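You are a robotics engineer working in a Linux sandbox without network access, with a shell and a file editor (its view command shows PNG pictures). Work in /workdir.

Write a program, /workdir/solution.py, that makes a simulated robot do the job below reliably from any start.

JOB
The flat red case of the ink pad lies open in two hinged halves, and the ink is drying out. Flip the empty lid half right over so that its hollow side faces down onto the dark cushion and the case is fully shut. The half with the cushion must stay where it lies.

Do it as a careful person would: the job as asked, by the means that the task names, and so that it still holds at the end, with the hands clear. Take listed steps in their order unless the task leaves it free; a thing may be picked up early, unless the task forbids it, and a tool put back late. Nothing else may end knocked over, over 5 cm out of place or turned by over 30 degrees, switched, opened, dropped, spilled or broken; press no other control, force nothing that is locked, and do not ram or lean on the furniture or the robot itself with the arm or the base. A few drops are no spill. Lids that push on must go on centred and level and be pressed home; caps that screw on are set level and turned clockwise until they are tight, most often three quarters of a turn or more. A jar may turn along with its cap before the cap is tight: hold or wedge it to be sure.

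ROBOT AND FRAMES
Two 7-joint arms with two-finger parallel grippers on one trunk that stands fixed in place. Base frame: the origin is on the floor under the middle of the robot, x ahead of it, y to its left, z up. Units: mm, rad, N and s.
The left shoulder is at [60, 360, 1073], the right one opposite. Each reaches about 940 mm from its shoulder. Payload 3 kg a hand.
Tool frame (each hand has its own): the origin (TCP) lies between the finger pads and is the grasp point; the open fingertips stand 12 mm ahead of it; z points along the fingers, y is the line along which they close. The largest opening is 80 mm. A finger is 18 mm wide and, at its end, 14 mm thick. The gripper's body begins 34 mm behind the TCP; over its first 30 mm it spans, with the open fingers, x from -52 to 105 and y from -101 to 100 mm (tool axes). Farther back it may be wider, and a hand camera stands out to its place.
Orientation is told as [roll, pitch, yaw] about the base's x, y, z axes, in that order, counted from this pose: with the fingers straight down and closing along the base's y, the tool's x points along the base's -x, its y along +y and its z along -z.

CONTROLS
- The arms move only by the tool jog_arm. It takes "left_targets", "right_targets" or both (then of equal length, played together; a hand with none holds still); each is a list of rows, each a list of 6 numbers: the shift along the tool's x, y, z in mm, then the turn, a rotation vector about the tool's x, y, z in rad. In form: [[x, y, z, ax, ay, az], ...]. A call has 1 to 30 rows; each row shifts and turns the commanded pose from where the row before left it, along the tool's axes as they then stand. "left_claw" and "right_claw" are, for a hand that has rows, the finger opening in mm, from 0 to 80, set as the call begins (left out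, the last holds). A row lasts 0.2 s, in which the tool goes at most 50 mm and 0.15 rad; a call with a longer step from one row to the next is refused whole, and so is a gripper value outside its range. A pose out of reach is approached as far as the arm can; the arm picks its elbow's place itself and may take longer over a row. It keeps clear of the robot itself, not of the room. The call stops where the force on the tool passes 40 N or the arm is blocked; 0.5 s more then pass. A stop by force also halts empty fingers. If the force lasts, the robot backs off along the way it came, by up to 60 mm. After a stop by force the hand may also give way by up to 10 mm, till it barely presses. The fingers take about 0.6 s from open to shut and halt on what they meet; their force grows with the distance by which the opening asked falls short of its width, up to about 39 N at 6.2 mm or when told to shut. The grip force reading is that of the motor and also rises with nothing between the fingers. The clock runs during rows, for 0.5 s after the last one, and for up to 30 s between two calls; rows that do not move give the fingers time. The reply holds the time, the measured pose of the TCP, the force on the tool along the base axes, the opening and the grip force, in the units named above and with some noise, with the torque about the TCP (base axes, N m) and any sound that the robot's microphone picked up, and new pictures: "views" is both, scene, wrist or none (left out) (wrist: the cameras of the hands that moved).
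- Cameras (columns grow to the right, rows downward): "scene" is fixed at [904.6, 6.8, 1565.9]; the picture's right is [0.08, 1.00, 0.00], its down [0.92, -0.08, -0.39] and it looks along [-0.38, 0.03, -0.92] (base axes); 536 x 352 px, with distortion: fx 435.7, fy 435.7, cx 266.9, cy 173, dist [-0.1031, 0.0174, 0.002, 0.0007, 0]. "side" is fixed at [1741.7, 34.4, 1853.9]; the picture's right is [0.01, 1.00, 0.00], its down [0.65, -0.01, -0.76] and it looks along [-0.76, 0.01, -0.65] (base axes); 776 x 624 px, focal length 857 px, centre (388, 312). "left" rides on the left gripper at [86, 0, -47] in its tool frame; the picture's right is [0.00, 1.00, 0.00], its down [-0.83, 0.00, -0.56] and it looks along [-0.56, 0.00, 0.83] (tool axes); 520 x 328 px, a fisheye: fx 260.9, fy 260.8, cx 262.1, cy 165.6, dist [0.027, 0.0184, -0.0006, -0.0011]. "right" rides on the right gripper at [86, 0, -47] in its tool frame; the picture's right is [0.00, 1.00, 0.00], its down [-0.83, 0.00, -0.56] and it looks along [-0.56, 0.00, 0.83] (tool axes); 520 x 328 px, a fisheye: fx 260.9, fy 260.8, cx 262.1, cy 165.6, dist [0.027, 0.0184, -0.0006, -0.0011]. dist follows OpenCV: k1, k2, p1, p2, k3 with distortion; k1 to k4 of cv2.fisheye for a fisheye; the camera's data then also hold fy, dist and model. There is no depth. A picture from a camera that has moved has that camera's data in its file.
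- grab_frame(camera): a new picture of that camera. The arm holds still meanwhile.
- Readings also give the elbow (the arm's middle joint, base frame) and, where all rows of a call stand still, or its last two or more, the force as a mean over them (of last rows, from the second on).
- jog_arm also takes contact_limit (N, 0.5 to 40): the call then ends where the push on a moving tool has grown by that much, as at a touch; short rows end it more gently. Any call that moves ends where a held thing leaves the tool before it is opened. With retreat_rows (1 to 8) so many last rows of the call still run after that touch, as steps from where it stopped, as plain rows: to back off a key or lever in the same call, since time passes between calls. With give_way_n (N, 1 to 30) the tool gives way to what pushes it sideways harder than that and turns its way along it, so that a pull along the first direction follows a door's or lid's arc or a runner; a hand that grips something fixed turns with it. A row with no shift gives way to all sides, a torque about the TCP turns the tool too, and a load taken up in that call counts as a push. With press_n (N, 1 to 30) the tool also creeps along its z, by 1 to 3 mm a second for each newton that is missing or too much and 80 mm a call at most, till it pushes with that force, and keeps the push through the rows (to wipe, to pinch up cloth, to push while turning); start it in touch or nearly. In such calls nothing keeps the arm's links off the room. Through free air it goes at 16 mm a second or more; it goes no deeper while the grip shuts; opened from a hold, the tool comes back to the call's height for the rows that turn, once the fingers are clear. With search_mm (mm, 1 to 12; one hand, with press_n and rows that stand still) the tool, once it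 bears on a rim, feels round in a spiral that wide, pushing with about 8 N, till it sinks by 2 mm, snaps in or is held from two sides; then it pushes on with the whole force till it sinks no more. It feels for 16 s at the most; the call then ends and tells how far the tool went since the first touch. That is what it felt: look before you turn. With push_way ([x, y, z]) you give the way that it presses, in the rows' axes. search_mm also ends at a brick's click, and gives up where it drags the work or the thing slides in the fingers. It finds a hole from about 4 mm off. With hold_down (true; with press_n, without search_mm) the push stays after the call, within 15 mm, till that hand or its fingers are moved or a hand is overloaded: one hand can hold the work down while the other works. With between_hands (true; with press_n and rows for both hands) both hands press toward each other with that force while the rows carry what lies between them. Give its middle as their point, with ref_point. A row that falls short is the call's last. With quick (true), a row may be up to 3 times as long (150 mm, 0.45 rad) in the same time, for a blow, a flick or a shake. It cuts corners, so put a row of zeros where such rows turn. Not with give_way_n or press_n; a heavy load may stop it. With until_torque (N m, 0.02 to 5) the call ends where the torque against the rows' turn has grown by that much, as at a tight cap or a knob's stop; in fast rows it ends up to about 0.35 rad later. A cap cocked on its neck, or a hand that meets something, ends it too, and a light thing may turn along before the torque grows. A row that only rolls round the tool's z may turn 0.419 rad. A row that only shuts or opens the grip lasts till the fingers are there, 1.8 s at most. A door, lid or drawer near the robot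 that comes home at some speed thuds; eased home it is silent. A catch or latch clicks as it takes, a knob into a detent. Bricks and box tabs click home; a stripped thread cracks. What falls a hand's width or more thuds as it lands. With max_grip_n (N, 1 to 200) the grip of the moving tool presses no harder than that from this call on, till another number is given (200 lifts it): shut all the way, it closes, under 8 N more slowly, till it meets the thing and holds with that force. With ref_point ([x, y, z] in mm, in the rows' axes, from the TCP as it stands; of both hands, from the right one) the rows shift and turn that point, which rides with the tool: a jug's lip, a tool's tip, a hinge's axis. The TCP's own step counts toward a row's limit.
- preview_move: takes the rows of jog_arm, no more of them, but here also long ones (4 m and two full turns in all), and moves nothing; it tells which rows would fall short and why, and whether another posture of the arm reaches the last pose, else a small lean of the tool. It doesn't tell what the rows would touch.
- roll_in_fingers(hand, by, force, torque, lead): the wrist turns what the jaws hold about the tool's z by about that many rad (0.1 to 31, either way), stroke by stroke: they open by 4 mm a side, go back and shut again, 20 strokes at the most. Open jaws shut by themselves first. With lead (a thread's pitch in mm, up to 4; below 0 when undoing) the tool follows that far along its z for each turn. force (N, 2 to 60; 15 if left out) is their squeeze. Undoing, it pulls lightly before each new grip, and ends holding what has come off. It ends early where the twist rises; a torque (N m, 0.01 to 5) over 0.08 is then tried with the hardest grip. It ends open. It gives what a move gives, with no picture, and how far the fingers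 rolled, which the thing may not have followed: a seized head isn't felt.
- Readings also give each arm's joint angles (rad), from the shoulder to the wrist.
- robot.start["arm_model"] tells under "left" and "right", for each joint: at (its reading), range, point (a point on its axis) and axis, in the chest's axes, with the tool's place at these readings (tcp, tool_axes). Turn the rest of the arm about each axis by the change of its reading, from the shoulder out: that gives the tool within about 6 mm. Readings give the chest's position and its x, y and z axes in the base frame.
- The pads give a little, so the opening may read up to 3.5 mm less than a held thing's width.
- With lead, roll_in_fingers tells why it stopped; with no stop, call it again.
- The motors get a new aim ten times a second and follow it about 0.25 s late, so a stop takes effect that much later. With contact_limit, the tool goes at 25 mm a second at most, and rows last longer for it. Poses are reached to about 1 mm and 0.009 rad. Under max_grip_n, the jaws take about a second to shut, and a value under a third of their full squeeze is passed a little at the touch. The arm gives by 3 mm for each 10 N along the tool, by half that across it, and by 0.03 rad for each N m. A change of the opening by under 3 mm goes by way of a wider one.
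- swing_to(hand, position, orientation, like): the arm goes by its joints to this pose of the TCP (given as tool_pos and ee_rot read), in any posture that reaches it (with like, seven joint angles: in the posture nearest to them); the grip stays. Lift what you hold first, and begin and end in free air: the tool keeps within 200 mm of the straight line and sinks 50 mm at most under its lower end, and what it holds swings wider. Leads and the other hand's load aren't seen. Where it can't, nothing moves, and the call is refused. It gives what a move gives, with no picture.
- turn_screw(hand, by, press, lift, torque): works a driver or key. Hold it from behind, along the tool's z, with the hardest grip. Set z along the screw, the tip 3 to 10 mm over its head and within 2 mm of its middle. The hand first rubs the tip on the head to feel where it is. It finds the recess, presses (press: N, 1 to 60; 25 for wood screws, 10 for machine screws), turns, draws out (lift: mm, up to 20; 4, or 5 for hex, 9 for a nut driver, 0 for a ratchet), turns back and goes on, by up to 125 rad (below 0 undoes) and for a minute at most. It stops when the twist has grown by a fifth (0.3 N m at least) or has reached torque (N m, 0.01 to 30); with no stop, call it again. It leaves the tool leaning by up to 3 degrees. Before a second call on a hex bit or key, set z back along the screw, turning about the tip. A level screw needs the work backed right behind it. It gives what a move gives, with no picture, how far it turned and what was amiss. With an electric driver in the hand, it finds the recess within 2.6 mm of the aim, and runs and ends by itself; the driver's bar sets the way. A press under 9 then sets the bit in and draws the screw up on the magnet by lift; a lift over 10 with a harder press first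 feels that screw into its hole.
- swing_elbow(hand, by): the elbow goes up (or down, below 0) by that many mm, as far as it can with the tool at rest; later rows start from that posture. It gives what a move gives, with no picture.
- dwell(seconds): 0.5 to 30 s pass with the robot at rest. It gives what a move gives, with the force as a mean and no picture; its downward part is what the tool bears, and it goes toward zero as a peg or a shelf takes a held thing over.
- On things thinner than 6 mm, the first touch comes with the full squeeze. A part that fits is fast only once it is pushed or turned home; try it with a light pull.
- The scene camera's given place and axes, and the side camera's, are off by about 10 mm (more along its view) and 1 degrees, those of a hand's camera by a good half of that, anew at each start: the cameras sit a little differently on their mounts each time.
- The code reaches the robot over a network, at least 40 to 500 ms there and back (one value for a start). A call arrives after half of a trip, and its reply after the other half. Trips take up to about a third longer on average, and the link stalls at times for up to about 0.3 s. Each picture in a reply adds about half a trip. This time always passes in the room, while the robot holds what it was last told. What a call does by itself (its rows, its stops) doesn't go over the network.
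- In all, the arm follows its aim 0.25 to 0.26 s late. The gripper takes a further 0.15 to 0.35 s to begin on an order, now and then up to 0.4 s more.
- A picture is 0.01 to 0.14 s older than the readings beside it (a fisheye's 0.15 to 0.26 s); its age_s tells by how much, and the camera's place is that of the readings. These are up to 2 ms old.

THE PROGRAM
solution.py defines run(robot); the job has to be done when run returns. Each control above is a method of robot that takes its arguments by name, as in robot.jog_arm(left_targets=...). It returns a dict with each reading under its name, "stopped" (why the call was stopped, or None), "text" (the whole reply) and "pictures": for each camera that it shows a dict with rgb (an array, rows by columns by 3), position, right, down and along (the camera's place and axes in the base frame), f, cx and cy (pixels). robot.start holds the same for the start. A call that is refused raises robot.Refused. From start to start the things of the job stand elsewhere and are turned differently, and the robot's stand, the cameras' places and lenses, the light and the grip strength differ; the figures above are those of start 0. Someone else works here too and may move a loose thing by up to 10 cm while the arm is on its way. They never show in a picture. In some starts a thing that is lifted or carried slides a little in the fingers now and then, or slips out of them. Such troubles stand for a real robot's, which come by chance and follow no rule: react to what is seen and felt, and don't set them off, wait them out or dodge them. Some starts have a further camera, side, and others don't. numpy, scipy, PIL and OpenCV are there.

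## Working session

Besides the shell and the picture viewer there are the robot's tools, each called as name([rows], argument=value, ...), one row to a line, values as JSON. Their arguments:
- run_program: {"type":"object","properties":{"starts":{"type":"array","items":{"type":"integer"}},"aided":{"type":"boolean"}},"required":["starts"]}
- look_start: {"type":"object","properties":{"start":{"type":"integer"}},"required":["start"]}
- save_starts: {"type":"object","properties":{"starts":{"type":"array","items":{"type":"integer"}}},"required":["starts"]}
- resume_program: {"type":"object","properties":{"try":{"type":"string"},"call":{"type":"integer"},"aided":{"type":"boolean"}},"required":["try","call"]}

Start 0 reads:
clock: 0.0
left_tool_pos: [548.3, 297.2, 996.9]
left_ee_rot: [0.0, 0.0, 0.0]
left_ft_force: [-0.3, -0.6, 0.1]
left_wrist_torque: [-0.01, 0.04, -0.02]
left_finger_gap: 80.1
left_grip_force: 0.1
left_joint angles: [0.08, -0.068, 0.047, 2.356, 0.003, 0.853, 0.126]
left_elbow: [117.9, 348.9, 1395.8]
right_tool_pos: [598.5, -198.1, 1030.9]
right_ee_rot: [0.0, 0.0, 0.0]
right_ft_force: [0.2, 0.0, -0.6]
right_wrist_torque: [-0.02, 0.01, 0.0]
right_finger_gap: 80.3
right_grip_force: 0.1
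right_joint angles: [0.202, 0.084, 0.093, 2.072, -0.009, 0.986, 0.298]
right_elbow: [165.4, -329.7, 1383.0]
chest position: [-0.1, -0.2, 1073.1]
chest axes: [[1.0, 0.0, 0.0], [0.0, 1.0, 0.0], [0.0, 0.0, 1.0]]
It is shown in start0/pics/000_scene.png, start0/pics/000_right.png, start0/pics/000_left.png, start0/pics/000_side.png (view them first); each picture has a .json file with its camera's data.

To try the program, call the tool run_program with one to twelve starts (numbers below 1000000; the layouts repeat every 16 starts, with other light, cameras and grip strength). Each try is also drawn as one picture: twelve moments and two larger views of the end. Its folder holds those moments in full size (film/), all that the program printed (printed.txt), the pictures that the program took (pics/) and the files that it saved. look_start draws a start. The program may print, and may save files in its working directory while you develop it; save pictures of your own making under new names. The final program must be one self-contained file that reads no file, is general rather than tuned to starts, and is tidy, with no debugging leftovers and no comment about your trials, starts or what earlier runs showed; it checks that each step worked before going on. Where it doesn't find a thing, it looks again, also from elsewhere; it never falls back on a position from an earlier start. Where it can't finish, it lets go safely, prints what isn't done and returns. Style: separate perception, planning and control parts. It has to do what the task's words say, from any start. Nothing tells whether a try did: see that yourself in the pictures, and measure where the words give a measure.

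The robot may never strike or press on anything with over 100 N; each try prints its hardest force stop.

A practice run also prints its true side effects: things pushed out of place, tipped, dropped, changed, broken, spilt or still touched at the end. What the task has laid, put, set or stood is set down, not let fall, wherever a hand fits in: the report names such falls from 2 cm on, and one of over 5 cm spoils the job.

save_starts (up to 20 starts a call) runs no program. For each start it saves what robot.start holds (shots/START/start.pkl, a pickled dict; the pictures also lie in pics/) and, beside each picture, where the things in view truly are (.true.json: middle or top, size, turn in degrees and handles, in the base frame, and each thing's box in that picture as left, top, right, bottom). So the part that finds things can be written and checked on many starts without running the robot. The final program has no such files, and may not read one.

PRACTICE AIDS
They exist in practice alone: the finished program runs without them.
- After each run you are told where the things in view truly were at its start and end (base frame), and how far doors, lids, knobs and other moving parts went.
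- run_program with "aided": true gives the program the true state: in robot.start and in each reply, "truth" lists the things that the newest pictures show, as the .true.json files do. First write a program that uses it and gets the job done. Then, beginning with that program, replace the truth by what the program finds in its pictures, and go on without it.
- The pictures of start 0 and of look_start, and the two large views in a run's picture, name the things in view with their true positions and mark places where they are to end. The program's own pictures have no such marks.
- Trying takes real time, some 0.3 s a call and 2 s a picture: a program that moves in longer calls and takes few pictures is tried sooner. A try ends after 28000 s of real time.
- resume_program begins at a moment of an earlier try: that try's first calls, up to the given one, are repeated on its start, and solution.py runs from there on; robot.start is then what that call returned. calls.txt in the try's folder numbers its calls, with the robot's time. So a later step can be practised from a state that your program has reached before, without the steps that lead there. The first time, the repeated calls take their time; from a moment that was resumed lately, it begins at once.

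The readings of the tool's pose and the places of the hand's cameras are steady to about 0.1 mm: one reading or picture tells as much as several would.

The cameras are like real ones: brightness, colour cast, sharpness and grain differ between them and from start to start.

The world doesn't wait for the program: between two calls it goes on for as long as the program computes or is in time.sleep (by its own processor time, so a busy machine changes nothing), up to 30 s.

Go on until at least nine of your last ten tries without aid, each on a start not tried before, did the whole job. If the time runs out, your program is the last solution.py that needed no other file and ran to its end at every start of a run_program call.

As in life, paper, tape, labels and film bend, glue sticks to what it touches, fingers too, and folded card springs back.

```bash
cd /workdir; ls -la . start0 start0/pics; cat start0/pics/*.json; nproc; python3 -V
```

```text
.:
total 16
drwxr-xr-x  4 agent agent 4096 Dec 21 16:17 .
drwxr-xr-x 22 root  root  4096 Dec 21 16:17 ..
drwxr-xr-x  2 agent agent 4096 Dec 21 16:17 pics
drwxr-xr-x  3 agent agent 4096 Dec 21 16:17 start0

start0:
total 12
drwxr-xr-x 3 agent agent 4096 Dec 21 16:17 .
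drwxr-xr-x 4 agent agent 4096 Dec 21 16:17 ..
drwxr-xr-x 2 agent agent 4096 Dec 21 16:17 pics

start0/pics:
total 1240
drwxr-xr-x 2 agent agent   4096 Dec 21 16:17 .
drwxr-xr-x 3 agent agent   4096 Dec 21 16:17 ..
-rw-r--r-- 1 agent agent    270 Jan  1  1970 000_left.json
-rw-r--r-- 1 agent agent 212163 Jan  1  1970 000_left.png
-rw-r--r-- 1 agent agent    265 Jan  1  1970 000_right.json
-rw-r--r-- 1 agent agent 213791 Jan  1  1970 000_right.png
-rw-r--r-- 1 agent agent    270 Jan  1  1970 000_scene.json
-rw-r--r-- 1 agent agent 227152 Jan  1  1970 000_scene.png
-rw-r--r-- 1 agent agent    192 Jan  1  1970 000_side.json
-rw-r--r-- 1 agent agent 584933 Jan  1  1970 000_side.png
{"position": [463.3, 297.8, 1044.0], "right": [-0.0004, 1.0, 0.0014], "down": [0.8269, -0.0006, 0.5622], "along": [0.5622, 0.0014, -0.8269], "f": 260.9, "cx": 262.1, "cy": 165.6, "fy": 260.8, "dist": [0.027, 0.0184, -0.0006, -0.0011], "model": "fisheye", "age_s": 0.197}{"position": [513.5, -199.6, 1077.9], "right": [-0.001, 1.0, 0.0015], "down": [0.827, -0.0, 0.5621], "along": [0.5621, 0.0018, -0.827], "f": 260.9, "cx": 262.1, "cy": 165.6, "fy": 260.8, "dist": [0.027, 0.0184, -0.0006, -0.0011], "model": "fisheye", "age_s": 0.176}{"position": [904.6, 6.8, 1565.9], "right": [0.0831, 0.9965, 0.0], "down": [0.9193, -0.0767, -0.3859], "along": [-0.3846, 0.0321, -0.9225], "f": 435.7, "cx": 266.9, "cy": 173.0, "fy": 435.7, "dist": [-0.1031, 0.0174, 0.002, 0.0007, 0], "model": "radial", "age_s": 0.112}{"position": [1741.7, 34.4, 1853.9], "right": [0.0083, 1.0, 0.0], "down": [0.6496, -0.0054, -0.7603], "along": [-0.7603, 0.0063, -0.6496], "f": 857.2, "cx": 388.0, "cy": 312.0, "age_s": 0.056}2
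Python 3.13.15
```

View /workdir/start0/pics/000_scene.png

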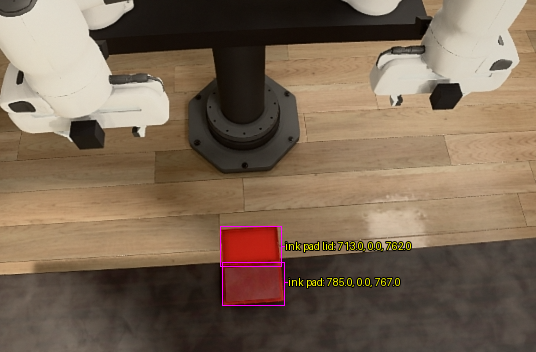

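View /workdir/start0/pics/000_right.png

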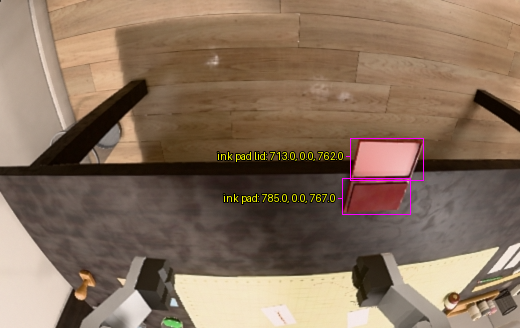

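View /workdir/start0/pics/000_left.png

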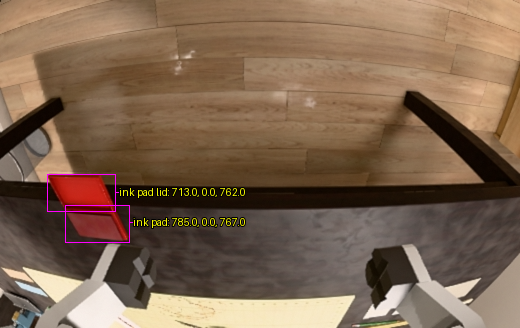

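View /workdir/start0/pics/000_side.png

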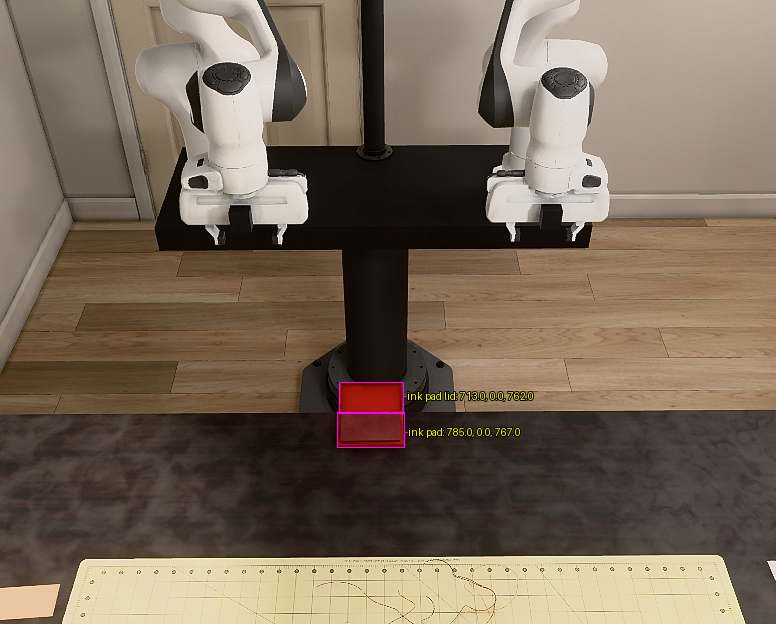

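save_starts(starts=[0,1,2,3,4,5,6,7,8,9,10,11,12,13,14,15])

```text
shots/0: start.pkl, pics/000_scene.true.json, pics/000_right.true.json, pics/000_left.true.json, pics/000_side.true.json
shots/1: start.pkl, pics/000_scene.true.json, pics/000_right.true.json, pics/000_left.true.json, pics/000_side.true.json
shots/2: start.pkl, pics/000_scene.true.json, pics/000_right.true.json, pics/000_left.true.json, pics/000_side.true.json
shots/3: start.pkl, pics/000_scene.true.json, pics/000_right.true.json, pics/000_left.true.json, pics/000_side.true.json
shots/4: start.pkl, pics/000_scene.true.json, pics/000_right.true.json, pics/000_left.true.json, pics/000_side.true.json
shots/5: start.pkl, pics/000_scene.true.json, pics/000_right.true.json, pics/000_left.true.json, pics/000_side.true.json
shots/6: start.pkl, pics/000_scene.true.json, pics/000_right.true.json, pics/000_left.true.json, pics/000_side.true.json
shots/7: start.pkl, pics/000_scene.true.json, pics/000_right.true.json, pics/000_left.true.json, pics/000_side.true.json
shots/8: start.pkl, pics/000_scene.true.json, pics/000_right.true.json, pics/000_left.true.json, pics/000_side.true.json
shots/9: start.pkl, pics/000_scene.true.json, pics/000_right.true.json, pics/000_left.true.json, pics/000_side.true.json
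shots/10: start.pkl, pics/000_scene.true.json, pics/000_right.true.json, pics/000_left.true.json, pics/000_side.true.json
shots/11: start.pkl, pics/000_scene.true.json, pics/000_right.true.json, pics/000_left.true.json, pics/000_side.true.json
shots/12: start.pkl, pics/000_scene.true.json, pics/000_right.true.json, pics/000_left.true.json, pics/000_side.true.json
shots/13: start.pkl, pics/000_scene.true.json, pics/000_right.true.json, pics/000_left.true.json, pics/000_side.true.json
shots/14: start.pkl, pics/000_scene.true.json, pics/000_right.true.json, pics/000_left.true.json, pics/000_side.true.json
shots/15: start.pkl, pics/000_scene.true.json, pics/000_right.true.json, pics/000_left.true.json, pics/000_side.true.json
```

```bash
cd /workdir; ls -R shots | head -50; cat shots/0/pics/*.true.json; python3 -c "
import pickle
s=pickle.load(open('shots/0/start.pkl','rb'))
for k,v in s.items():
    if k!='pictures': print(k,':',v)
for k,v in s['pictures'].items(): print(k,{a:b for a,b in v.items() if a!='rgb'})
"
```

```text
shots:
0
1
10
11
12
13
14
15
2
3
4
5
6
7
8
9

shots/0:
pics
start.pkl

shots/0/pics:
000_left.json
000_left.png
000_left.true.json
000_right.json
000_right.png
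000_right.true.json
000_scene.json
000_scene.png
000_scene.true.json
000_side.json
000_side.png
000_side.true.json

shots/1:
pics
start.pkl

shots/1/pics:
000_left.json
000_left.png
000_left.true.json
000_right.json
000_right.png
000_right.true.json
000_scene.json
000_scene.png
000_scene.true.json
{"time_s": 0.0, "things": [{"name": "ink pad lid", "centre": [713.0, 0.0, 762.0], "moves": "turns", "axis": [0.0, -1.0, 0.0], "pivot": [749.0, 0.0, 768.0], "now": 179.0, "shut_open": [0.0, 179.0], "box": [47, 174, 115, 211]}, {"name": "ink pad", "centre": [785.0, 0.0, 767.0], "size": [110.0, 70.0, 13.0], "yaw": 90.0, "tilt": 0, "foot_top_z": [760.0, 774.0], "box": [65, 205, 129, 242]}]}{"time_s": 0.0, "things": [{"name": "ink pad lid", "centre": [713.0, 0.0, 762.0], "moves": "turns", "axis": [0.0, -1.0, 0.0], "pivot": [749.0, 0.0, 768.0], "now": 179.0, "shut_open": [0.0, 179.0], "box": [350, 138, 423, 180]}, {"name": "ink pad", "centre": [785.0, 0.0, 767.0], "size": [110.0, 70.0, 13.0], "yaw": 90.0, "tilt": 0, "foot_top_z": [760.0, 774.0], "box": [342, 178, 410, 214]}]}{"time_s": 0.0, "things": [{"name": "ink pad lid", "centre": [713.0, 0.0, 762.0], "moves": "turns", "axis": [0.0, -1.0, 0.0], "pivot": [749.0, 0.0, 768.0], "now": 179.0, "shut_open": [0.0, 179.0], "box": [220, 226, 281, 266]}, {"name": "ink pad", "centre": [785.0, 0.0, 767.0], "size": [110.0, 70.0, 13.0], "yaw": 90.0, "tilt": 0, "foot_top_z": [760.0, 774.0], "box": [222, 262, 284, 305]}]}{"time_s": 0.0, "things": [{"name": "ink pad lid", "centre": [713.0, 0.0, 762.0], "moves": "turns", "axis": [0.0, -1.0, 0.0], "pivot": [749.0, 0.0, 768.0], "now": 179.0, "shut_open": [0.0, 179.0], "box": [339, 382, 403, 413]}, {"name": "ink pad", "centre": [785.0, 0.0, 767.0], "size": [110.0, 70.0, 13.0], "yaw": 90.0, "tilt": 0,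 "foot_top_z": [760.0, 774.0], "box": [337, 412, 404, 447]}]}stopped : None
text : clock: 0.0
left_tool_pos: [548.3, 297.2, 996.9]
left_ee_rot: [0.0, 0.0, 0.0]
left_ft_force: [-0.3, -0.6, 0.1]
left_wrist_torque: [-0.01, 0.04, -0.02]
left_finger_gap: 80.1
left_grip_force: 0.1
left_joint angles: [0.08, -0.068, 0.047, 2.356, 0.003, 0.853, 0.126]
left_elbow: [117.9, 348.9, 1395.8]
right_tool_pos: [598.5, -198.1, 1030.9]
right_ee_rot: [0.0, 0.0, 0.0]
right_ft_force: [0.2, 0.0, -0.6]
right_wrist_torque: [-0.02, 0.01, 0.0]
right_finger_gap: 80.3
right_grip_force: 0.1
right_joint angles: [0.202, 0.084, 0.093, 2.072, -0.009, 0.986, 0.298]
right_elbow: [165.4, -329.7, 1383.0]
chest position: [-0.1, -0.2, 1073.1]
chest axes: [[1.0, 0.0, 0.0], [0.0, 1.0, 0.0], [0.0, 0.0, 1.0]]
clock : 0.0
left_tool_pos : [548.3, 297.2, 996.9]
left_ee_rot : [0.0, 0.0, 0.0]
left_ft_force : [-0.3, -0.6, 0.1]
left_wrist_torque : [-0.01, 0.04, -0.02]
left_finger_gap : 80.1
left_grip_force : 0.1
left_joint angles : [0.08, -0.068, 0.047, 2.356, 0.003, 0.853, 0.126]
left_elbow : [117.9, 348.9, 1395.8]
right_tool_pos : [598.5, -198.1, 1030.9]
right_ee_rot : [0.0, 0.0, 0.0]
right_ft_force : [0.2, 0.0, -0.6]
right_wrist_torque : [-0.02, 0.01, 0.0]
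right_finger_gap : 80.3
right_grip_force : 0.1
right_joint angles : [0.202, 0.084, 0.093, 2.072, -0.009, 0.986, 0.298]
right_elbow : [165.4, -329.7, 1383.0]
chest position : [-0.1, -0.2, 1073.1]
chest axes : [[1.0, 0.0, 0.0], [0.0, 1.0, 0.0], [0.0, 0.0, 1.0]]
arm_model : {'left': {'at': [0.07994, -0.06859, 0.048, 2.35619, 0.00436, 0.85399, 0.12497], 'range': [[-2.86234, 2.86234], [-1.72788, 1.72788], [-2.86234, 2.86234], [0.10472, 3.03687], [-2.86234, 2.86234], [-0.57596, 3.12414], [-3.64774, 2.07694]], 'point': [[60.0, 360.0, 0.0], [60.0, 360.0, 0.0], [38.4, 361.7, 315.3], [120.0, 351.2, 320.9], [461.0, 308.1, 130.8], [461.0, 308.1, 130.8], [548.3, 297.1, 23.8]], 'axis': [[0.0, 0.0, -1.0], [0.0798, 0.9968, 0.0], [0.0684, -0.0055, -0.9976], [0.1274, 0.9918, 0.0033], [-0.7481, 0.0939, 0.6569], [0.1246, 0.9922, 0.0], [0.0, 0.0, 1.0]], 'slides': [False, False, False, False, False, False, False], 'tcp': [548.3, 297.1, -76.2], 'tool_axes': [[-1.0, 0.0, 0.0], [0.0, 1.0, 0.0], [0.0, 0.0, -1.0]]}, 'right': {'at': [0.20176, 0.08378, 0.09215, 2.07205, -0.00925, 0.98629, 0.29863], 'range': [[-2.86234, 2.86234], [-1.72788, 1.72788], [-2.86234, 2.86234], [0.10472, 3.03687], [-2.86234, 2.86234], [-0.57596, 3.12414], [-3.64774, 2.07694]], 'point': [[60.0, -360.0, 0.0], [60.0, -360.0, 0.0], [85.9, -354.7, 314.9], [164.6, -330.9, 308.0], [514.4, -224.0, 164.9], [514.4, -224.0, 164.9], [598.5, -198.1, 57.9]], 'axis': [[0.0, 0.0, 1.0], [-0.2004, 0.9797, 0.0], [0.082, 0.0168, 0.9965], [-0.2894, 0.9572, 0.0077], [0.797, 0.2454, -0.5519], [-0.2942, 0.9557, 0.0], [0.0, 0.0, -1.0]], 'slides': [False, False, False, False, False, False, False], 'tcp': [598.5, -198.1, -42.1], 'tool_axes': [[-1.0, -0.0001, 0.0], [-0.0001, 1.0, 0.0], [0.0, 0.0, -1.0]]}}
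scene {'position': array([ 904.6,    6.8, 1565.9]), 'right': array([0.0831, 0.9965, 0.    ]), 'down': array([ 0.9193, -0.0767, -0.3859]), 'along': array([-0.3846,  0.0321, -0.9225]), 'f': 435.7, 'cx': 266.9, 'cy': 173.0, 'fy': 435.7, 'dist': array([-0.1031,  0.0174,  0.002 ,  0.0007,  0.    ]), 'model': 'radial', 'age_s': 0.112}
right {'position': array([ 513.5, -199.6, 1077.9]), 'right': array([-0.001 ,  1.    ,  0.0015]), 'down': array([ 0.827 , -0.    ,  0.5621]), 'along': array([ 0.5621,  0.0018, -0.827 ]), 'f': 260.9, 'cx': 262.1, 'cy': 165.6, 'fy': 260.8, 'dist': array([ 0.027 ,  0.0184, -0.0006, -0.0011]), 'model': 'fisheye', 'age_s': 0.176}
left {'position': array([ 463.3,  297.8, 1044. ]), 'right': array([-4.0e-04,  1.0e+00,  1.4e-03]), 'down': array([ 8.269e-01, -6.000e-04,  5.622e-01]), 'along': array([ 0.5622,  0.0014, -0.8269]), 'f': 260.9, 'cx': 262.1, 'cy': 165.6, 'fy': 260.8, 'dist': array([ 0.027 ,  0.0184, -0.0006, -0.0011]), 'model': 'fisheye', 'age_s': 0.197}
side {'position': array([1741.7,   34.4, 1853.9]), 'right': array([0.0083, 1.    , 0.    ]), 'down': array([ 0.6496, -0.0054, -0.7603]), 'along': array([-0.7603,  0.0063, -0.6496]), 'f': 857.2, 'cx': 388.0, 'cy': 312.0, 'age_s': 0.056}
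```

```bash
cd /workdir; cat > lst.py <<'E'
import json,pickle,sys
from PIL import Image
for i in range(16):
    s=pickle.load(open(f'shots/{i}/start.pkl','rb'))
    t=json.load(open(f'shots/{i}/pics/000_scene.true.json'))
    print(i,list(s['pictures']),s['left_tool_pos'],s['right_tool_pos'],s['left_ee_rot'],s['chest position'], s['pictures']['scene']['position'],s['pictures']['scene']['rgb'].shape)
    for th in t['things']: print('    ',{k:v for k,v in th.items() if k not in('box','moves')})
for cam in ['scene','left','right']:
    M=Image.new('RGB',(536*4,352*4))
    for i in range(16):
        M.paste(Image.open(f'shots/{i}/pics/000_{cam}.png'),((i%4)*536,(i//4)*352))
    M.save(f'm_{cam}.png')
E
python3 lst.py
```

```text
0 ['scene', 'right', 'left', 'side'] [548.3, 297.2, 996.9] [598.5, -198.1, 1030.9] [0.0, 0.0, 0.0] [-0.1, -0.2, 1073.1] [ 904.6    6.8 1565.9] (352, 536, 3)
     {'name': 'ink pad lid', 'centre': [713.0, 0.0, 762.0], 'axis': [0.0, -1.0, 0.0], 'pivot': [749.0, 0.0, 768.0], 'now': 179.0, 'shut_open': [0.0, 179.0]}
     {'name': 'ink pad', 'centre': [785.0, 0.0, 767.0], 'size': [110.0, 70.0, 13.0], 'yaw': 90.0, 'tilt': 0, 'foot_top_z': [760.0, 774.0]}
1 ['scene', 'right', 'left', 'side'] [594.2, 194.3, 987.0] [501.7, -224.0, 1015.0] [0.0, 0.0, 0.0] [0.2, -0.0, 1073.0] [ 820.4   55.6 1581. ] (352, 536, 3)
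     {'name': 'ink pad lid', 'centre': [713.0, -50.0, 762.0], 'axis': [0.0, -1.0, 0.0], 'pivot': [749.0, -50.0, 768.0], 'now': 179.0, 'shut_open': [0.0, 179.0]}
     {'name': 'ink pad', 'centre': [785.0, -50.0, 767.0], 'size': [110.0, 70.0, 13.0], 'yaw': 90.0, 'tilt': 0, 'foot_top_z': [760.0, 774.0]}
2 ['scene', 'right', 'left', 'side'] [498.5, 151.7, 954.7] [643.4, -255.5, 1020.2] [0.0, 0.0, 0.0] [-0.1, -0.0, 1073.1] [ 793.8   -6.9 1604.6] (352, 536, 3)
     {'name': 'ink pad lid', 'centre': [763.0, -50.0, 762.0], 'axis': [0.0, -1.0, 0.0], 'pivot': [799.0, -50.0, 768.0], 'now': 179.0, 'shut_open': [0.0, 179.0]}
     {'name': 'ink pad', 'centre': [835.0, -50.0, 767.0], 'size': [110.0, 70.0, 13.0], 'yaw': 90.0, 'tilt': 0, 'foot_top_z': [760.0, 774.0]}
3 ['scene', 'right', 'left', 'side'] [585.6, 147.4, 982.0] [481.7, -210.9, 950.0] [0.0, 0.0, 0.0] [0.0, 0.1, 1073.1] [ 797.5   79.4 1548.7] (352, 536, 3)
     {'name': 'ink pad lid', 'centre': [713.0, -50.0, 762.0], 'axis': [0.0, -1.0, 0.0], 'pivot': [749.0, -50.0, 768.0], 'now': 179.0, 'shut_open': [0.0, 179.0]}
     {'name': 'ink pad', 'centre': [785.0, -50.0, 767.0], 'size': [110.0, 70.0, 13.0], 'yaw': 90.0, 'tilt': 0, 'foot_top_z': [760.0, 774.0]}
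4 ['scene', 'right', 'left', 'side'] [580.7, 239.9, 1032.3] [590.3, -296.8, 966.0] [0.0, 0.0, 0.0] [0.0, -0.2, 1073.1] [ 710.4  -75.  1640. ] (352, 536, 3)
     {'name': 'ink pad lid', 'centre': [713.0, -50.0, 762.0], 'axis': [0.0, -1.0, 0.0], 'pivot': [749.0, -50.0, 768.0], 'now': 179.0, 'shut_open': [0.0, 179.0]}
     {'name': 'ink pad', 'centre': [785.0, -50.0, 767.0], 'size': [110.0, 70.0, 13.0], 'yaw': 90.0, 'tilt': 0, 'foot_top_z': [760.0, 774.0]}
5 ['scene', 'right', 'left', 'side'] [614.5, 247.2, 977.6] [527.7, -201.0, 1003.6] [0.0, 0.0, 0.0] [0.0, 0.0, 1073.0] [ 623.7   86.7 1628. ] (352, 536, 3)
     {'name': 'ink pad lid', 'centre': [763.0, 50.0, 762.0], 'axis': [0.0, -1.0, 0.0], 'pivot': [799.0, 50.0, 768.0], 'now': 179.0, 'shut_open': [0.0, 179.0]}
     {'name': 'ink pad', 'centre': [835.0, 50.0, 767.0], 'size': [110.0, 70.0, 13.0], 'yaw': 90.0, 'tilt': 0, 'foot_top_z': [760.0, 774.0]}
6 ['scene', 'right', 'left', 'side'] [564.1, 147.5, 979.6] [498.1, -210.2, 1016.9] [0.0, 0.0, 0.0] [0.1, -0.1, 1073.2] [ 812.6  191.5 1564.1] (352, 536, 3)
     {'name': 'ink pad lid', 'centre': [763.0, -50.0, 762.0], 'axis': [0.0, -1.0, 0.0], 'pivot': [799.0, -50.0, 768.0], 'now': 179.0, 'shut_open': [0.0, 179.0]}
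     {'name': 'ink pad', 'centre': [835.0, -50.0, 767.0], 'size': [110.0, 70.0, 13.0], 'yaw': 90.0, 'tilt': 0, 'foot_top_z': [760.0, 774.0]}
7 ['scene', 'right', 'left', 'side'] [655.0, 189.4, 1001.9] [520.2, -257.0, 972.2] [0.0, 0.0, 0.0] [0.0, -0.1, 1072.9] [1024.7  104.9 1908.9] (352, 536, 3)
     {'name': 'ink pad lid', 'centre': [763.0, -50.0, 762.0], 'axis': [0.0, -1.0, 0.0], 'pivot': [799.0, -50.0, 768.0], 'now': 179.0, 'shut_open': [0.0, 179.0]}
     {'name': 'ink pad', 'centre': [835.0, -50.0, 767.0], 'size': [110.0, 70.0, 13.0], 'yaw': 90.0, 'tilt': 0, 'foot_top_z': [760.0, 774.0]}
8 ['scene', 'right', 'left', 'side'] [529.3, 200.1, 972.3] [592.3, -354.7, 960.3] [0.0, 0.0, 0.0] [-0.1, -0.1, 1073.0] [ 993.1  -95.4 1629.9] (352, 536, 3)
     {'name': 'ink pad lid', 'centre': [813.0, -50.0, 762.0], 'axis': [0.0, -1.0, 0.0], 'pivot': [849.0, -50.0, 768.0], 'now': 179.0, 'shut_open': [0.0, 179.0]}
9 ['scene', 'right', 'left', 'side'] [571.1, 286.2, 1046.5] [568.0, -232.6, 1057.5] [0.0, 0.0, 0.0] [0.2, 0.1, 1072.8] [ 495.   -27.7 1638.2] (352, 536, 3)
     {'name': 'ink pad lid', 'centre': [713.0, 0.0, 762.0], 'axis': [0.0, -1.0, 0.0], 'pivot': [749.0, 0.0, 768.0], 'now': 179.0, 'shut_open': [0.0, 179.0]}
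     {'name': 'ink pad', 'centre': [785.0, 0.0, 767.0], 'size': [110.0, 70.0, 13.0], 'yaw': 90.0, 'tilt': 0, 'foot_top_z': [760.0, 774.0]}
10 ['scene', 'right', 'left', 'side'] [481.0, 214.9, 984.2] [505.2, -226.3, 1039.3] [0.0, 0.0, 0.0] [0.0, -0.1, 1073.0] [ 712.2   25.8 1624.1] (352, 536, 3)
     {'name': 'ink pad lid', 'centre': [713.0, 0.0, 762.0], 'axis': [0.0, -1.0, 0.0], 'pivot': [749.0, 0.0, 768.0], 'now': 179.0, 'shut_open': [0.0, 179.0]}
     {'name': 'ink pad', 'centre': [785.0, 0.0, 767.0], 'size': [110.0, 70.0, 13.0], 'yaw': 90.0, 'tilt': 0, 'foot_top_z': [760.0, 774.0]}
11 ['scene', 'right', 'left', 'side'] [478.8, 207.0, 992.5] [531.5, -148.9, 950.7] [0.0, 0.0, 0.0] [0.0, 0.1, 1073.0] [ 932.3  104.3 1582.1] (352, 536, 3)
     {'name': 'ink pad lid', 'centre': [813.0, 50.0, 762.0], 'axis': [0.0, -1.0, 0.0], 'pivot': [849.0, 50.0, 768.0], 'now': 179.0, 'shut_open': [0.0, 179.0]}
     {'name': 'ink pad', 'centre': [885.0, 50.0, 767.0], 'size': [110.0, 70.0, 13.0], 'yaw': 90.0, 'tilt': 0, 'foot_top_z': [760.0, 774.0]}
12 ['scene', 'right', 'left', 'side'] [481.9, 200.6, 1017.1] [659.7, -191.4, 974.9] [0.0, 0.0, -0.002] [0.0, -0.0, 1073.0] [ 914.4 -174.5 1936.8] (352, 536, 3)
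     {'name': 'ink pad lid', 'centre': [763.0, 50.0, 762.0], 'axis': [0.0, -1.0, 0.0], 'pivot': [799.0, 50.0, 768.0], 'now': 179.0, 'shut_open': [0.0, 179.0]}
     {'name': 'ink pad', 'centre': [835.0, 50.0, 767.0], 'size': [110.0, 70.0, 13.0], 'yaw': 90.0, 'tilt': 0, 'foot_top_z': [760.0, 774.0]}
13 ['scene', 'right', 'left', 'side'] [606.9, 275.1, 1013.4] [641.5, -214.4, 1054.4] [0.0, 0.0, 0.0] [0.0, 0.0, 1073.2] [ 996.8   -3.  1589.9] (352, 536, 3)
     {'name': 'ink pad lid', 'centre': [813.0, 0.0, 762.0], 'axis': [0.0, -1.0, 0.0], 'pivot': [849.0, 0.0, 768.0], 'now': 179.0, 'shut_open': [0.0, 179.0]}
     {'name': 'ink pad', 'centre': [885.0, 0.0, 767.0], 'size': [110.0, 70.0, 13.0], 'yaw': 90.0, 'tilt': 0, 'foot_top_z': [760.0, 774.0]}
14 ['scene', 'right', 'left', 'side'] [562.8, 239.9, 1026.4] [618.5, -199.2, 1027.3] [0.0, 0.0, 0.0] [-0.1, -0.1, 1072.9] [ 951.4    6.9 1608.1] (352, 536, 3)
     {'name': 'ink pad lid', 'centre': [813.0, 50.0, 762.0], 'axis': [0.0, -1.0, 0.0], 'pivot': [849.0, 50.0, 768.0], 'now': 179.0, 'shut_open': [0.0, 179.0]}
     {'name': 'ink pad', 'centre': [885.0, 50.0, 767.0], 'size': [110.0, 70.0, 13.0], 'yaw': 90.0, 'tilt': 0, 'foot_top_z': [760.0, 774.0]}
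15 ['scene', 'right', 'left', 'side'] [549.3, 177.5, 956.6] [608.1, -252.9, 991.0] [0.0, 0.0, 0.0] [0.0, -0.0, 1073.1] [ 454.1 -111.5 1562.6] (352, 536, 3)
     {'name': 'ink pad lid', 'centre': [763.0, 0.0, 762.0], 'axis': [0.0, -1.0, 0.0], 'pivot': [799.0, 0.0, 768.0], 'now': 179.0, 'shut_open': [0.0, 179.0]}
     {'name': 'ink pad', 'centre': [835.0, 0.0, 767.0], 'size': [110.0, 70.0, 13.0], 'yaw': 90.0, 'tilt': 0, 'foot_top_z': [760.0, 774.0]}
```

View /workdir/m_scene.png

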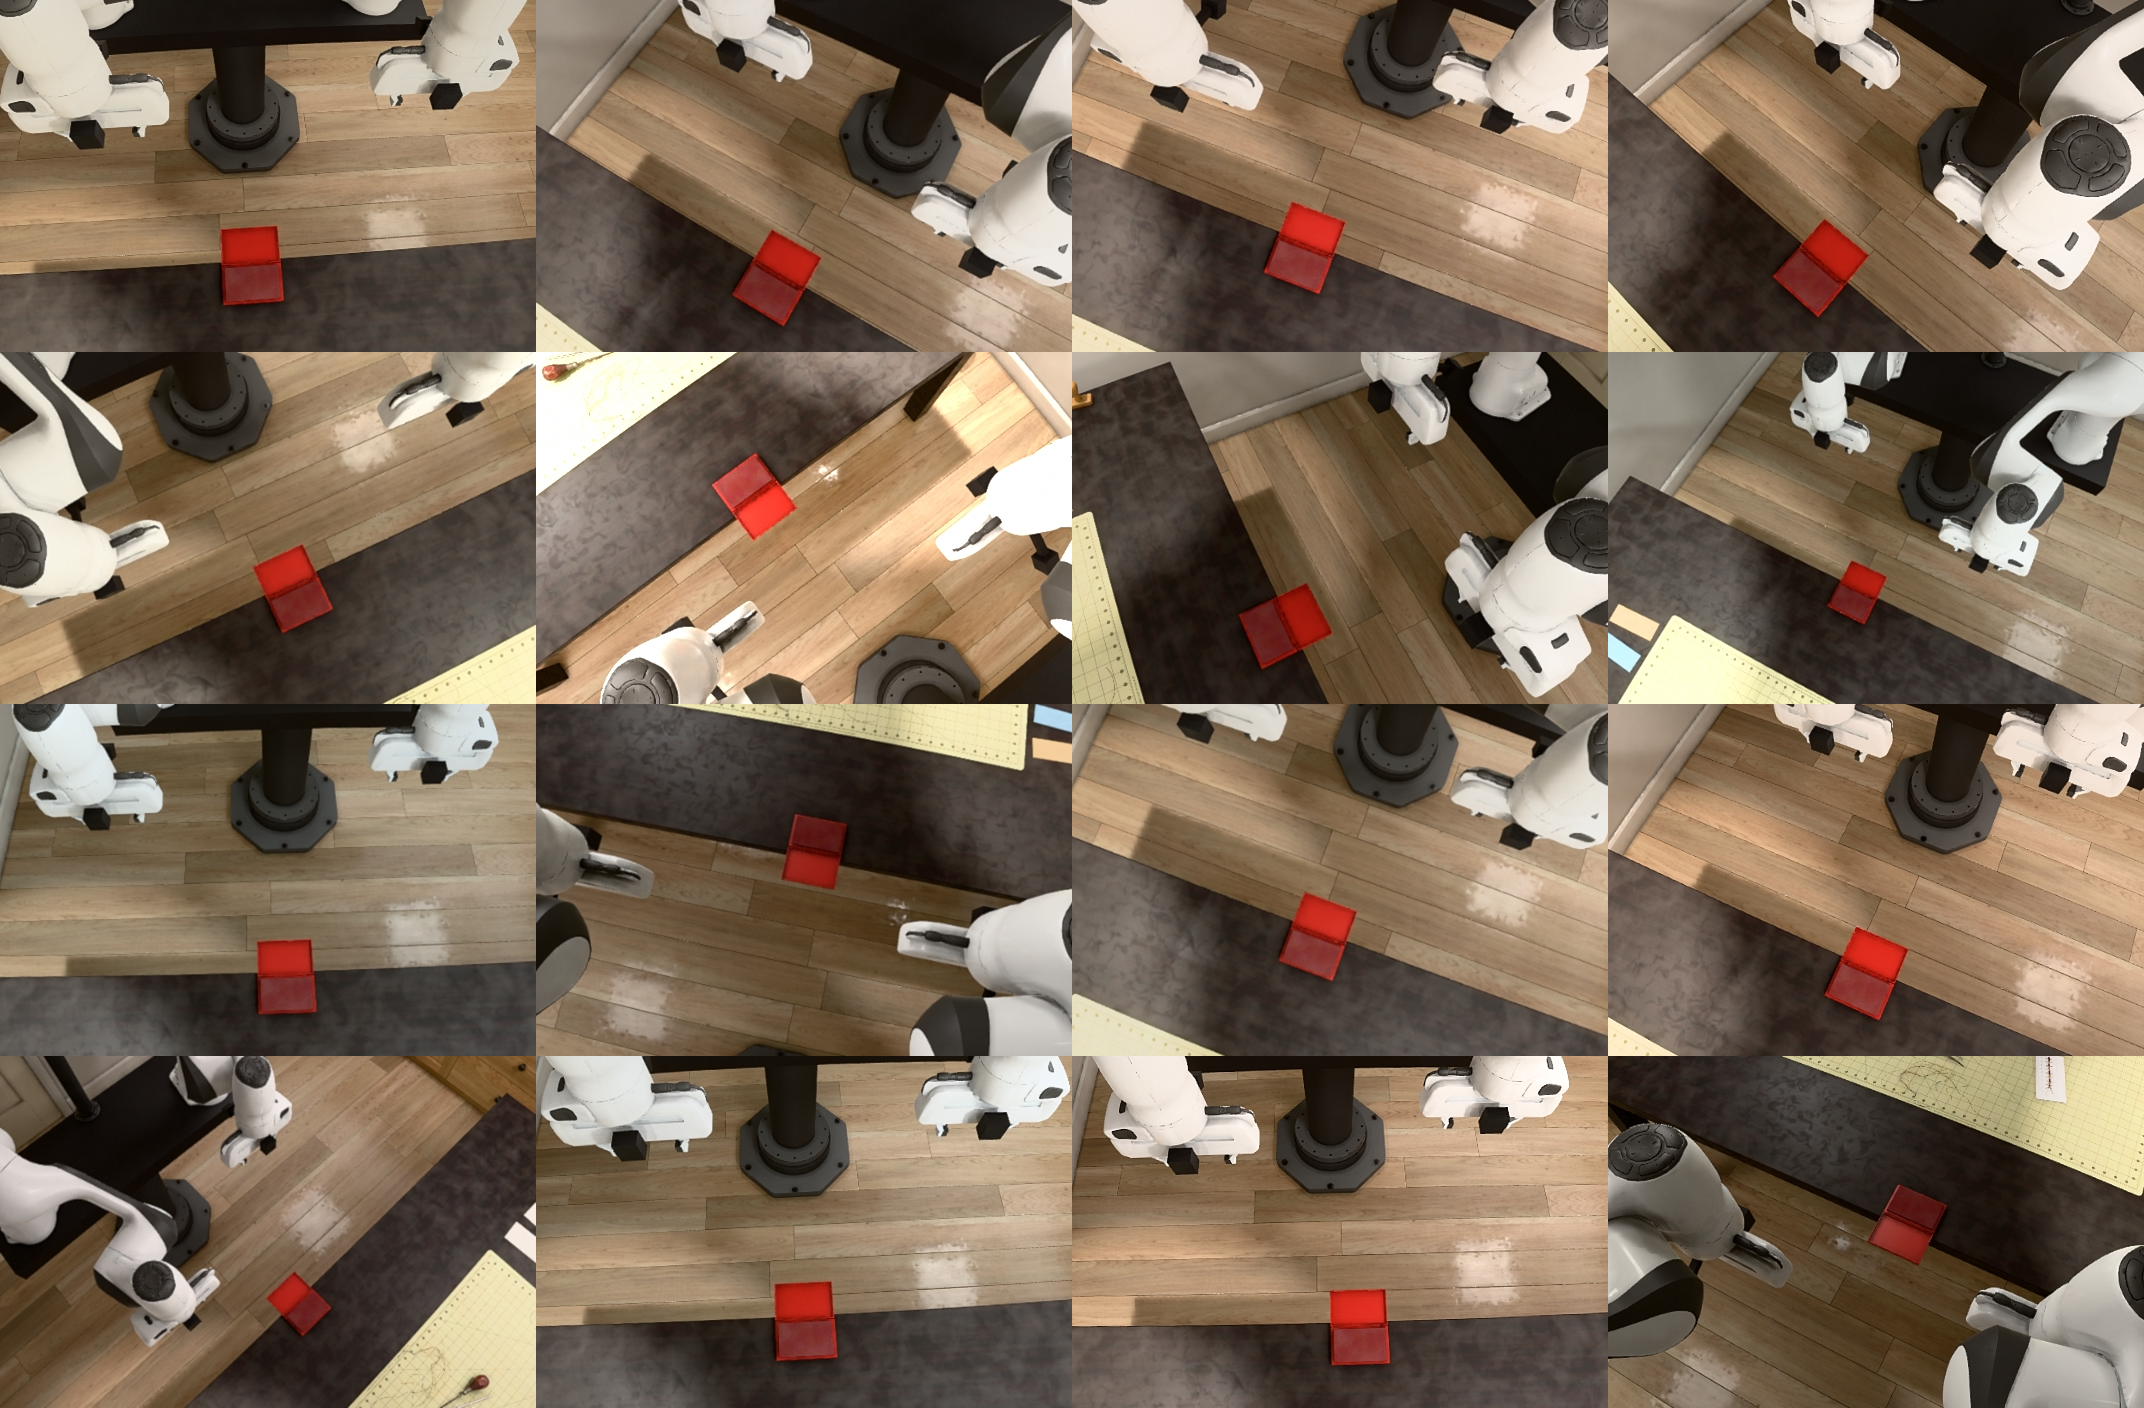

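View /workdir/m_right.png

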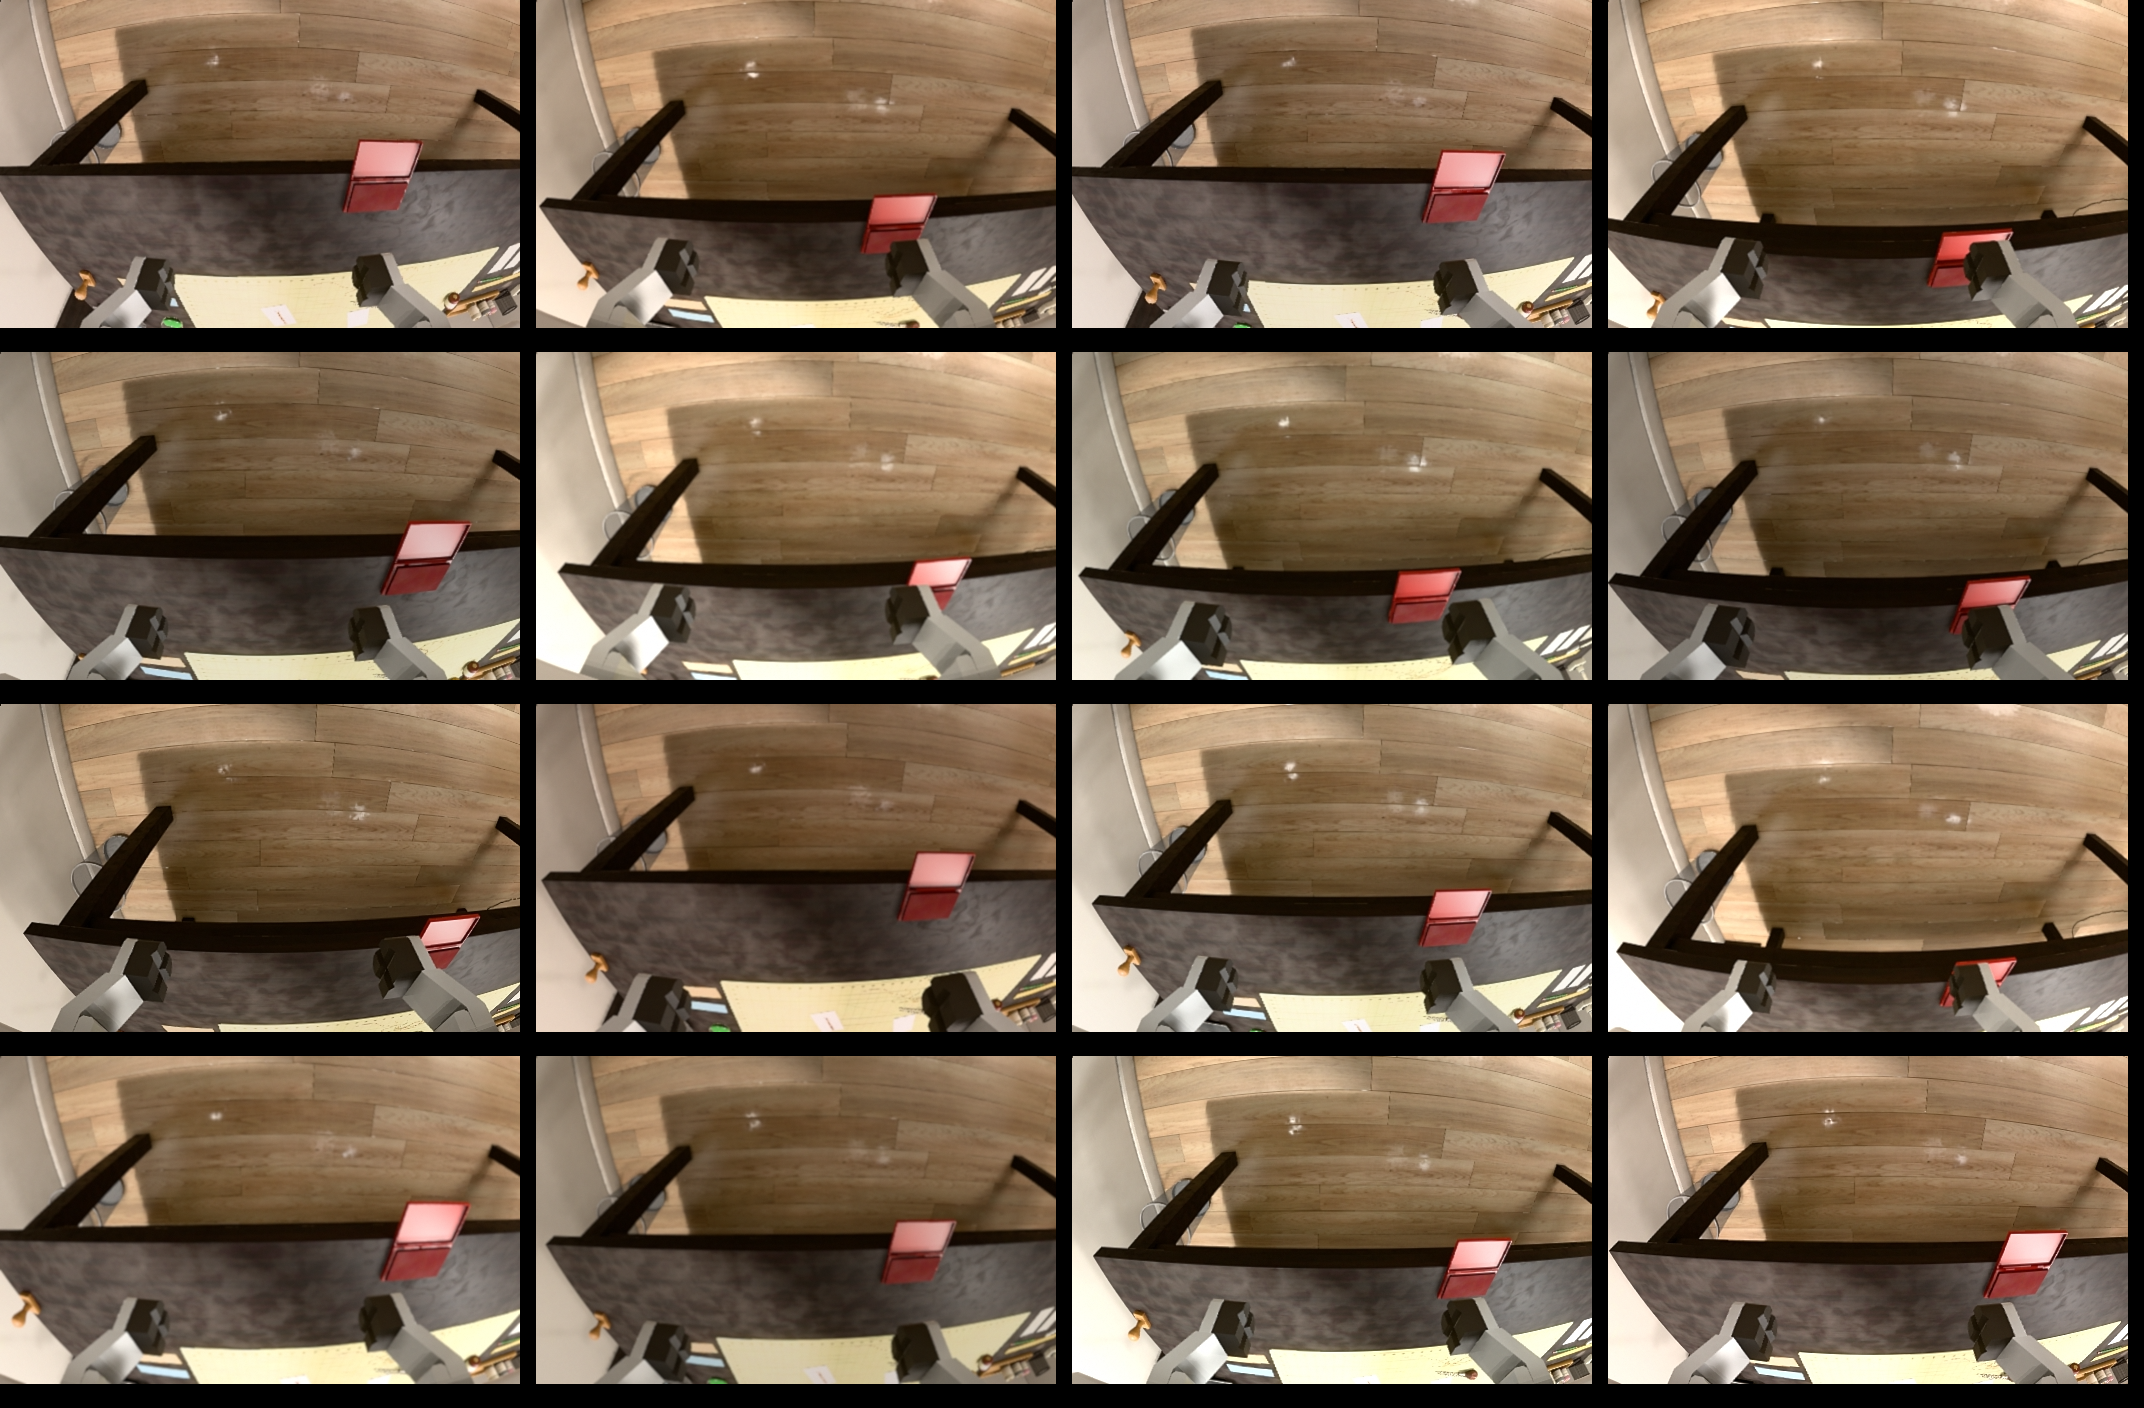

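```bash
cd /workdir; cat > lib.py <<'E'
import numpy as np, pickle
from scipy.spatial.transform import Rotation as Rot
R0=np.diag([-1.,1,-1])
def ori(phi,yaw=0,roll=0):
    "phi: degrees below horizontal"
    return (Rot.from_euler('z',yaw,degrees=True)*Rot.from_euler('y',phi-90,degrees=True)).as_matrix()@R0@Rot.from_euler('z',roll,degrees=True).as_matrix()
class Arm:
    def __init__(s,robot,side): s.r=robot; s.side=side; s.last=robot.start; s.n=0
    def pose(s):
        return np.array(s.last[s.side+'_tool_pos']),Rot.from_euler('xyz',s.last[s.side+'_ee_rot']).as_matrix()@R0
    def rows(s,wps,step=40,turn=0.14):
        p,R=s.pose(); rows=[]
        for q,Q in wps:
            q=np.array(q,float)
            rv=Rot.from_matrix(R.T@Q).as_rotvec()
            n=max(1,int(np.ceil(max(np.linalg.norm(q-p)/step,np.linalg.norm(rv)/turn))))
            d=(q-p)/n
            for i in range(n):
                rows.append([*map(float,R.T@d),*map(float,rv/n)]); R=R@Rot.from_rotvec(rv/n).as_matrix()
            p=q
        return rows
    def go(s,wps,step=40,turn=0.14,claw=None,views=None,**kw):
        rows=s.rows(wps,step,turn)
        for i in range(0,len(rows),30):
            a={s.side+'_targets':rows[i:i+30]}
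            if claw is not None: a[s.side+'_claw']=claw
            if views and i+30>=len(rows): a['views']=views
            s.last=s.r.jog_arm(**a,**kw)
            if s.last['stopped']: print('STOPPED',s.last['stopped']); break
        p,R=s.pose()
        print('t',s.last['clock'],'at',p,'err',np.round(p-wps[-1][0],1),'rot',round(Rot.from_matrix(R.T@wps[-1][1]).magnitude(),3),'F',s.last[s.side+'_ft_force'],'q',s.last[s.side+'_joint angles'])
        extra={k:v for k,v in s.last.items() if 'sound' in k or 'hear' in k}
        if extra: print(extra)
        for t in s.last.get('truth') or []:
            if 'ink' in t['name']: print('     ',{k:v for k,v in t.items() if k in('name','centre','now','pivot','yaw','tilt')})
        return s.last
E
cat lib.py > solution.py; cat >> solution.py <<'E'
def run(robot):
    print(robot.start['truth'])
    H=np.array([t for t in robot.start['truth'] if t['name']=='ink pad lid'][0]['pivot'])
    a=Arm(robot,'right')
    a.go([(H+[0,0,120],ori(90))],views='both')
    a.go([(H+[20,0,45],ori(90))],views='both')
    a.go([(H+[-20,-100,60],ori(80,70))],views='both')
    a.go([(H+[-100,-50,150],ori(60,0))])
    a.go([(H+[-100,-50,150],ori(60,0,90))])
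    a.go([(H+[-100,-50,150],ori(60,0,179))],views='both')
    a.go([(H+[-40,0,60],ori(45,0,180))],views='both')
    a.go([(H+[-110,0,40],ori(20,0,180))],claw=0,views='both')
    a.go([(H+[-110,0,-30],ori(10,0,180))],views='both')
    print(a.last['text'])
E
```

```text
(no output)
```

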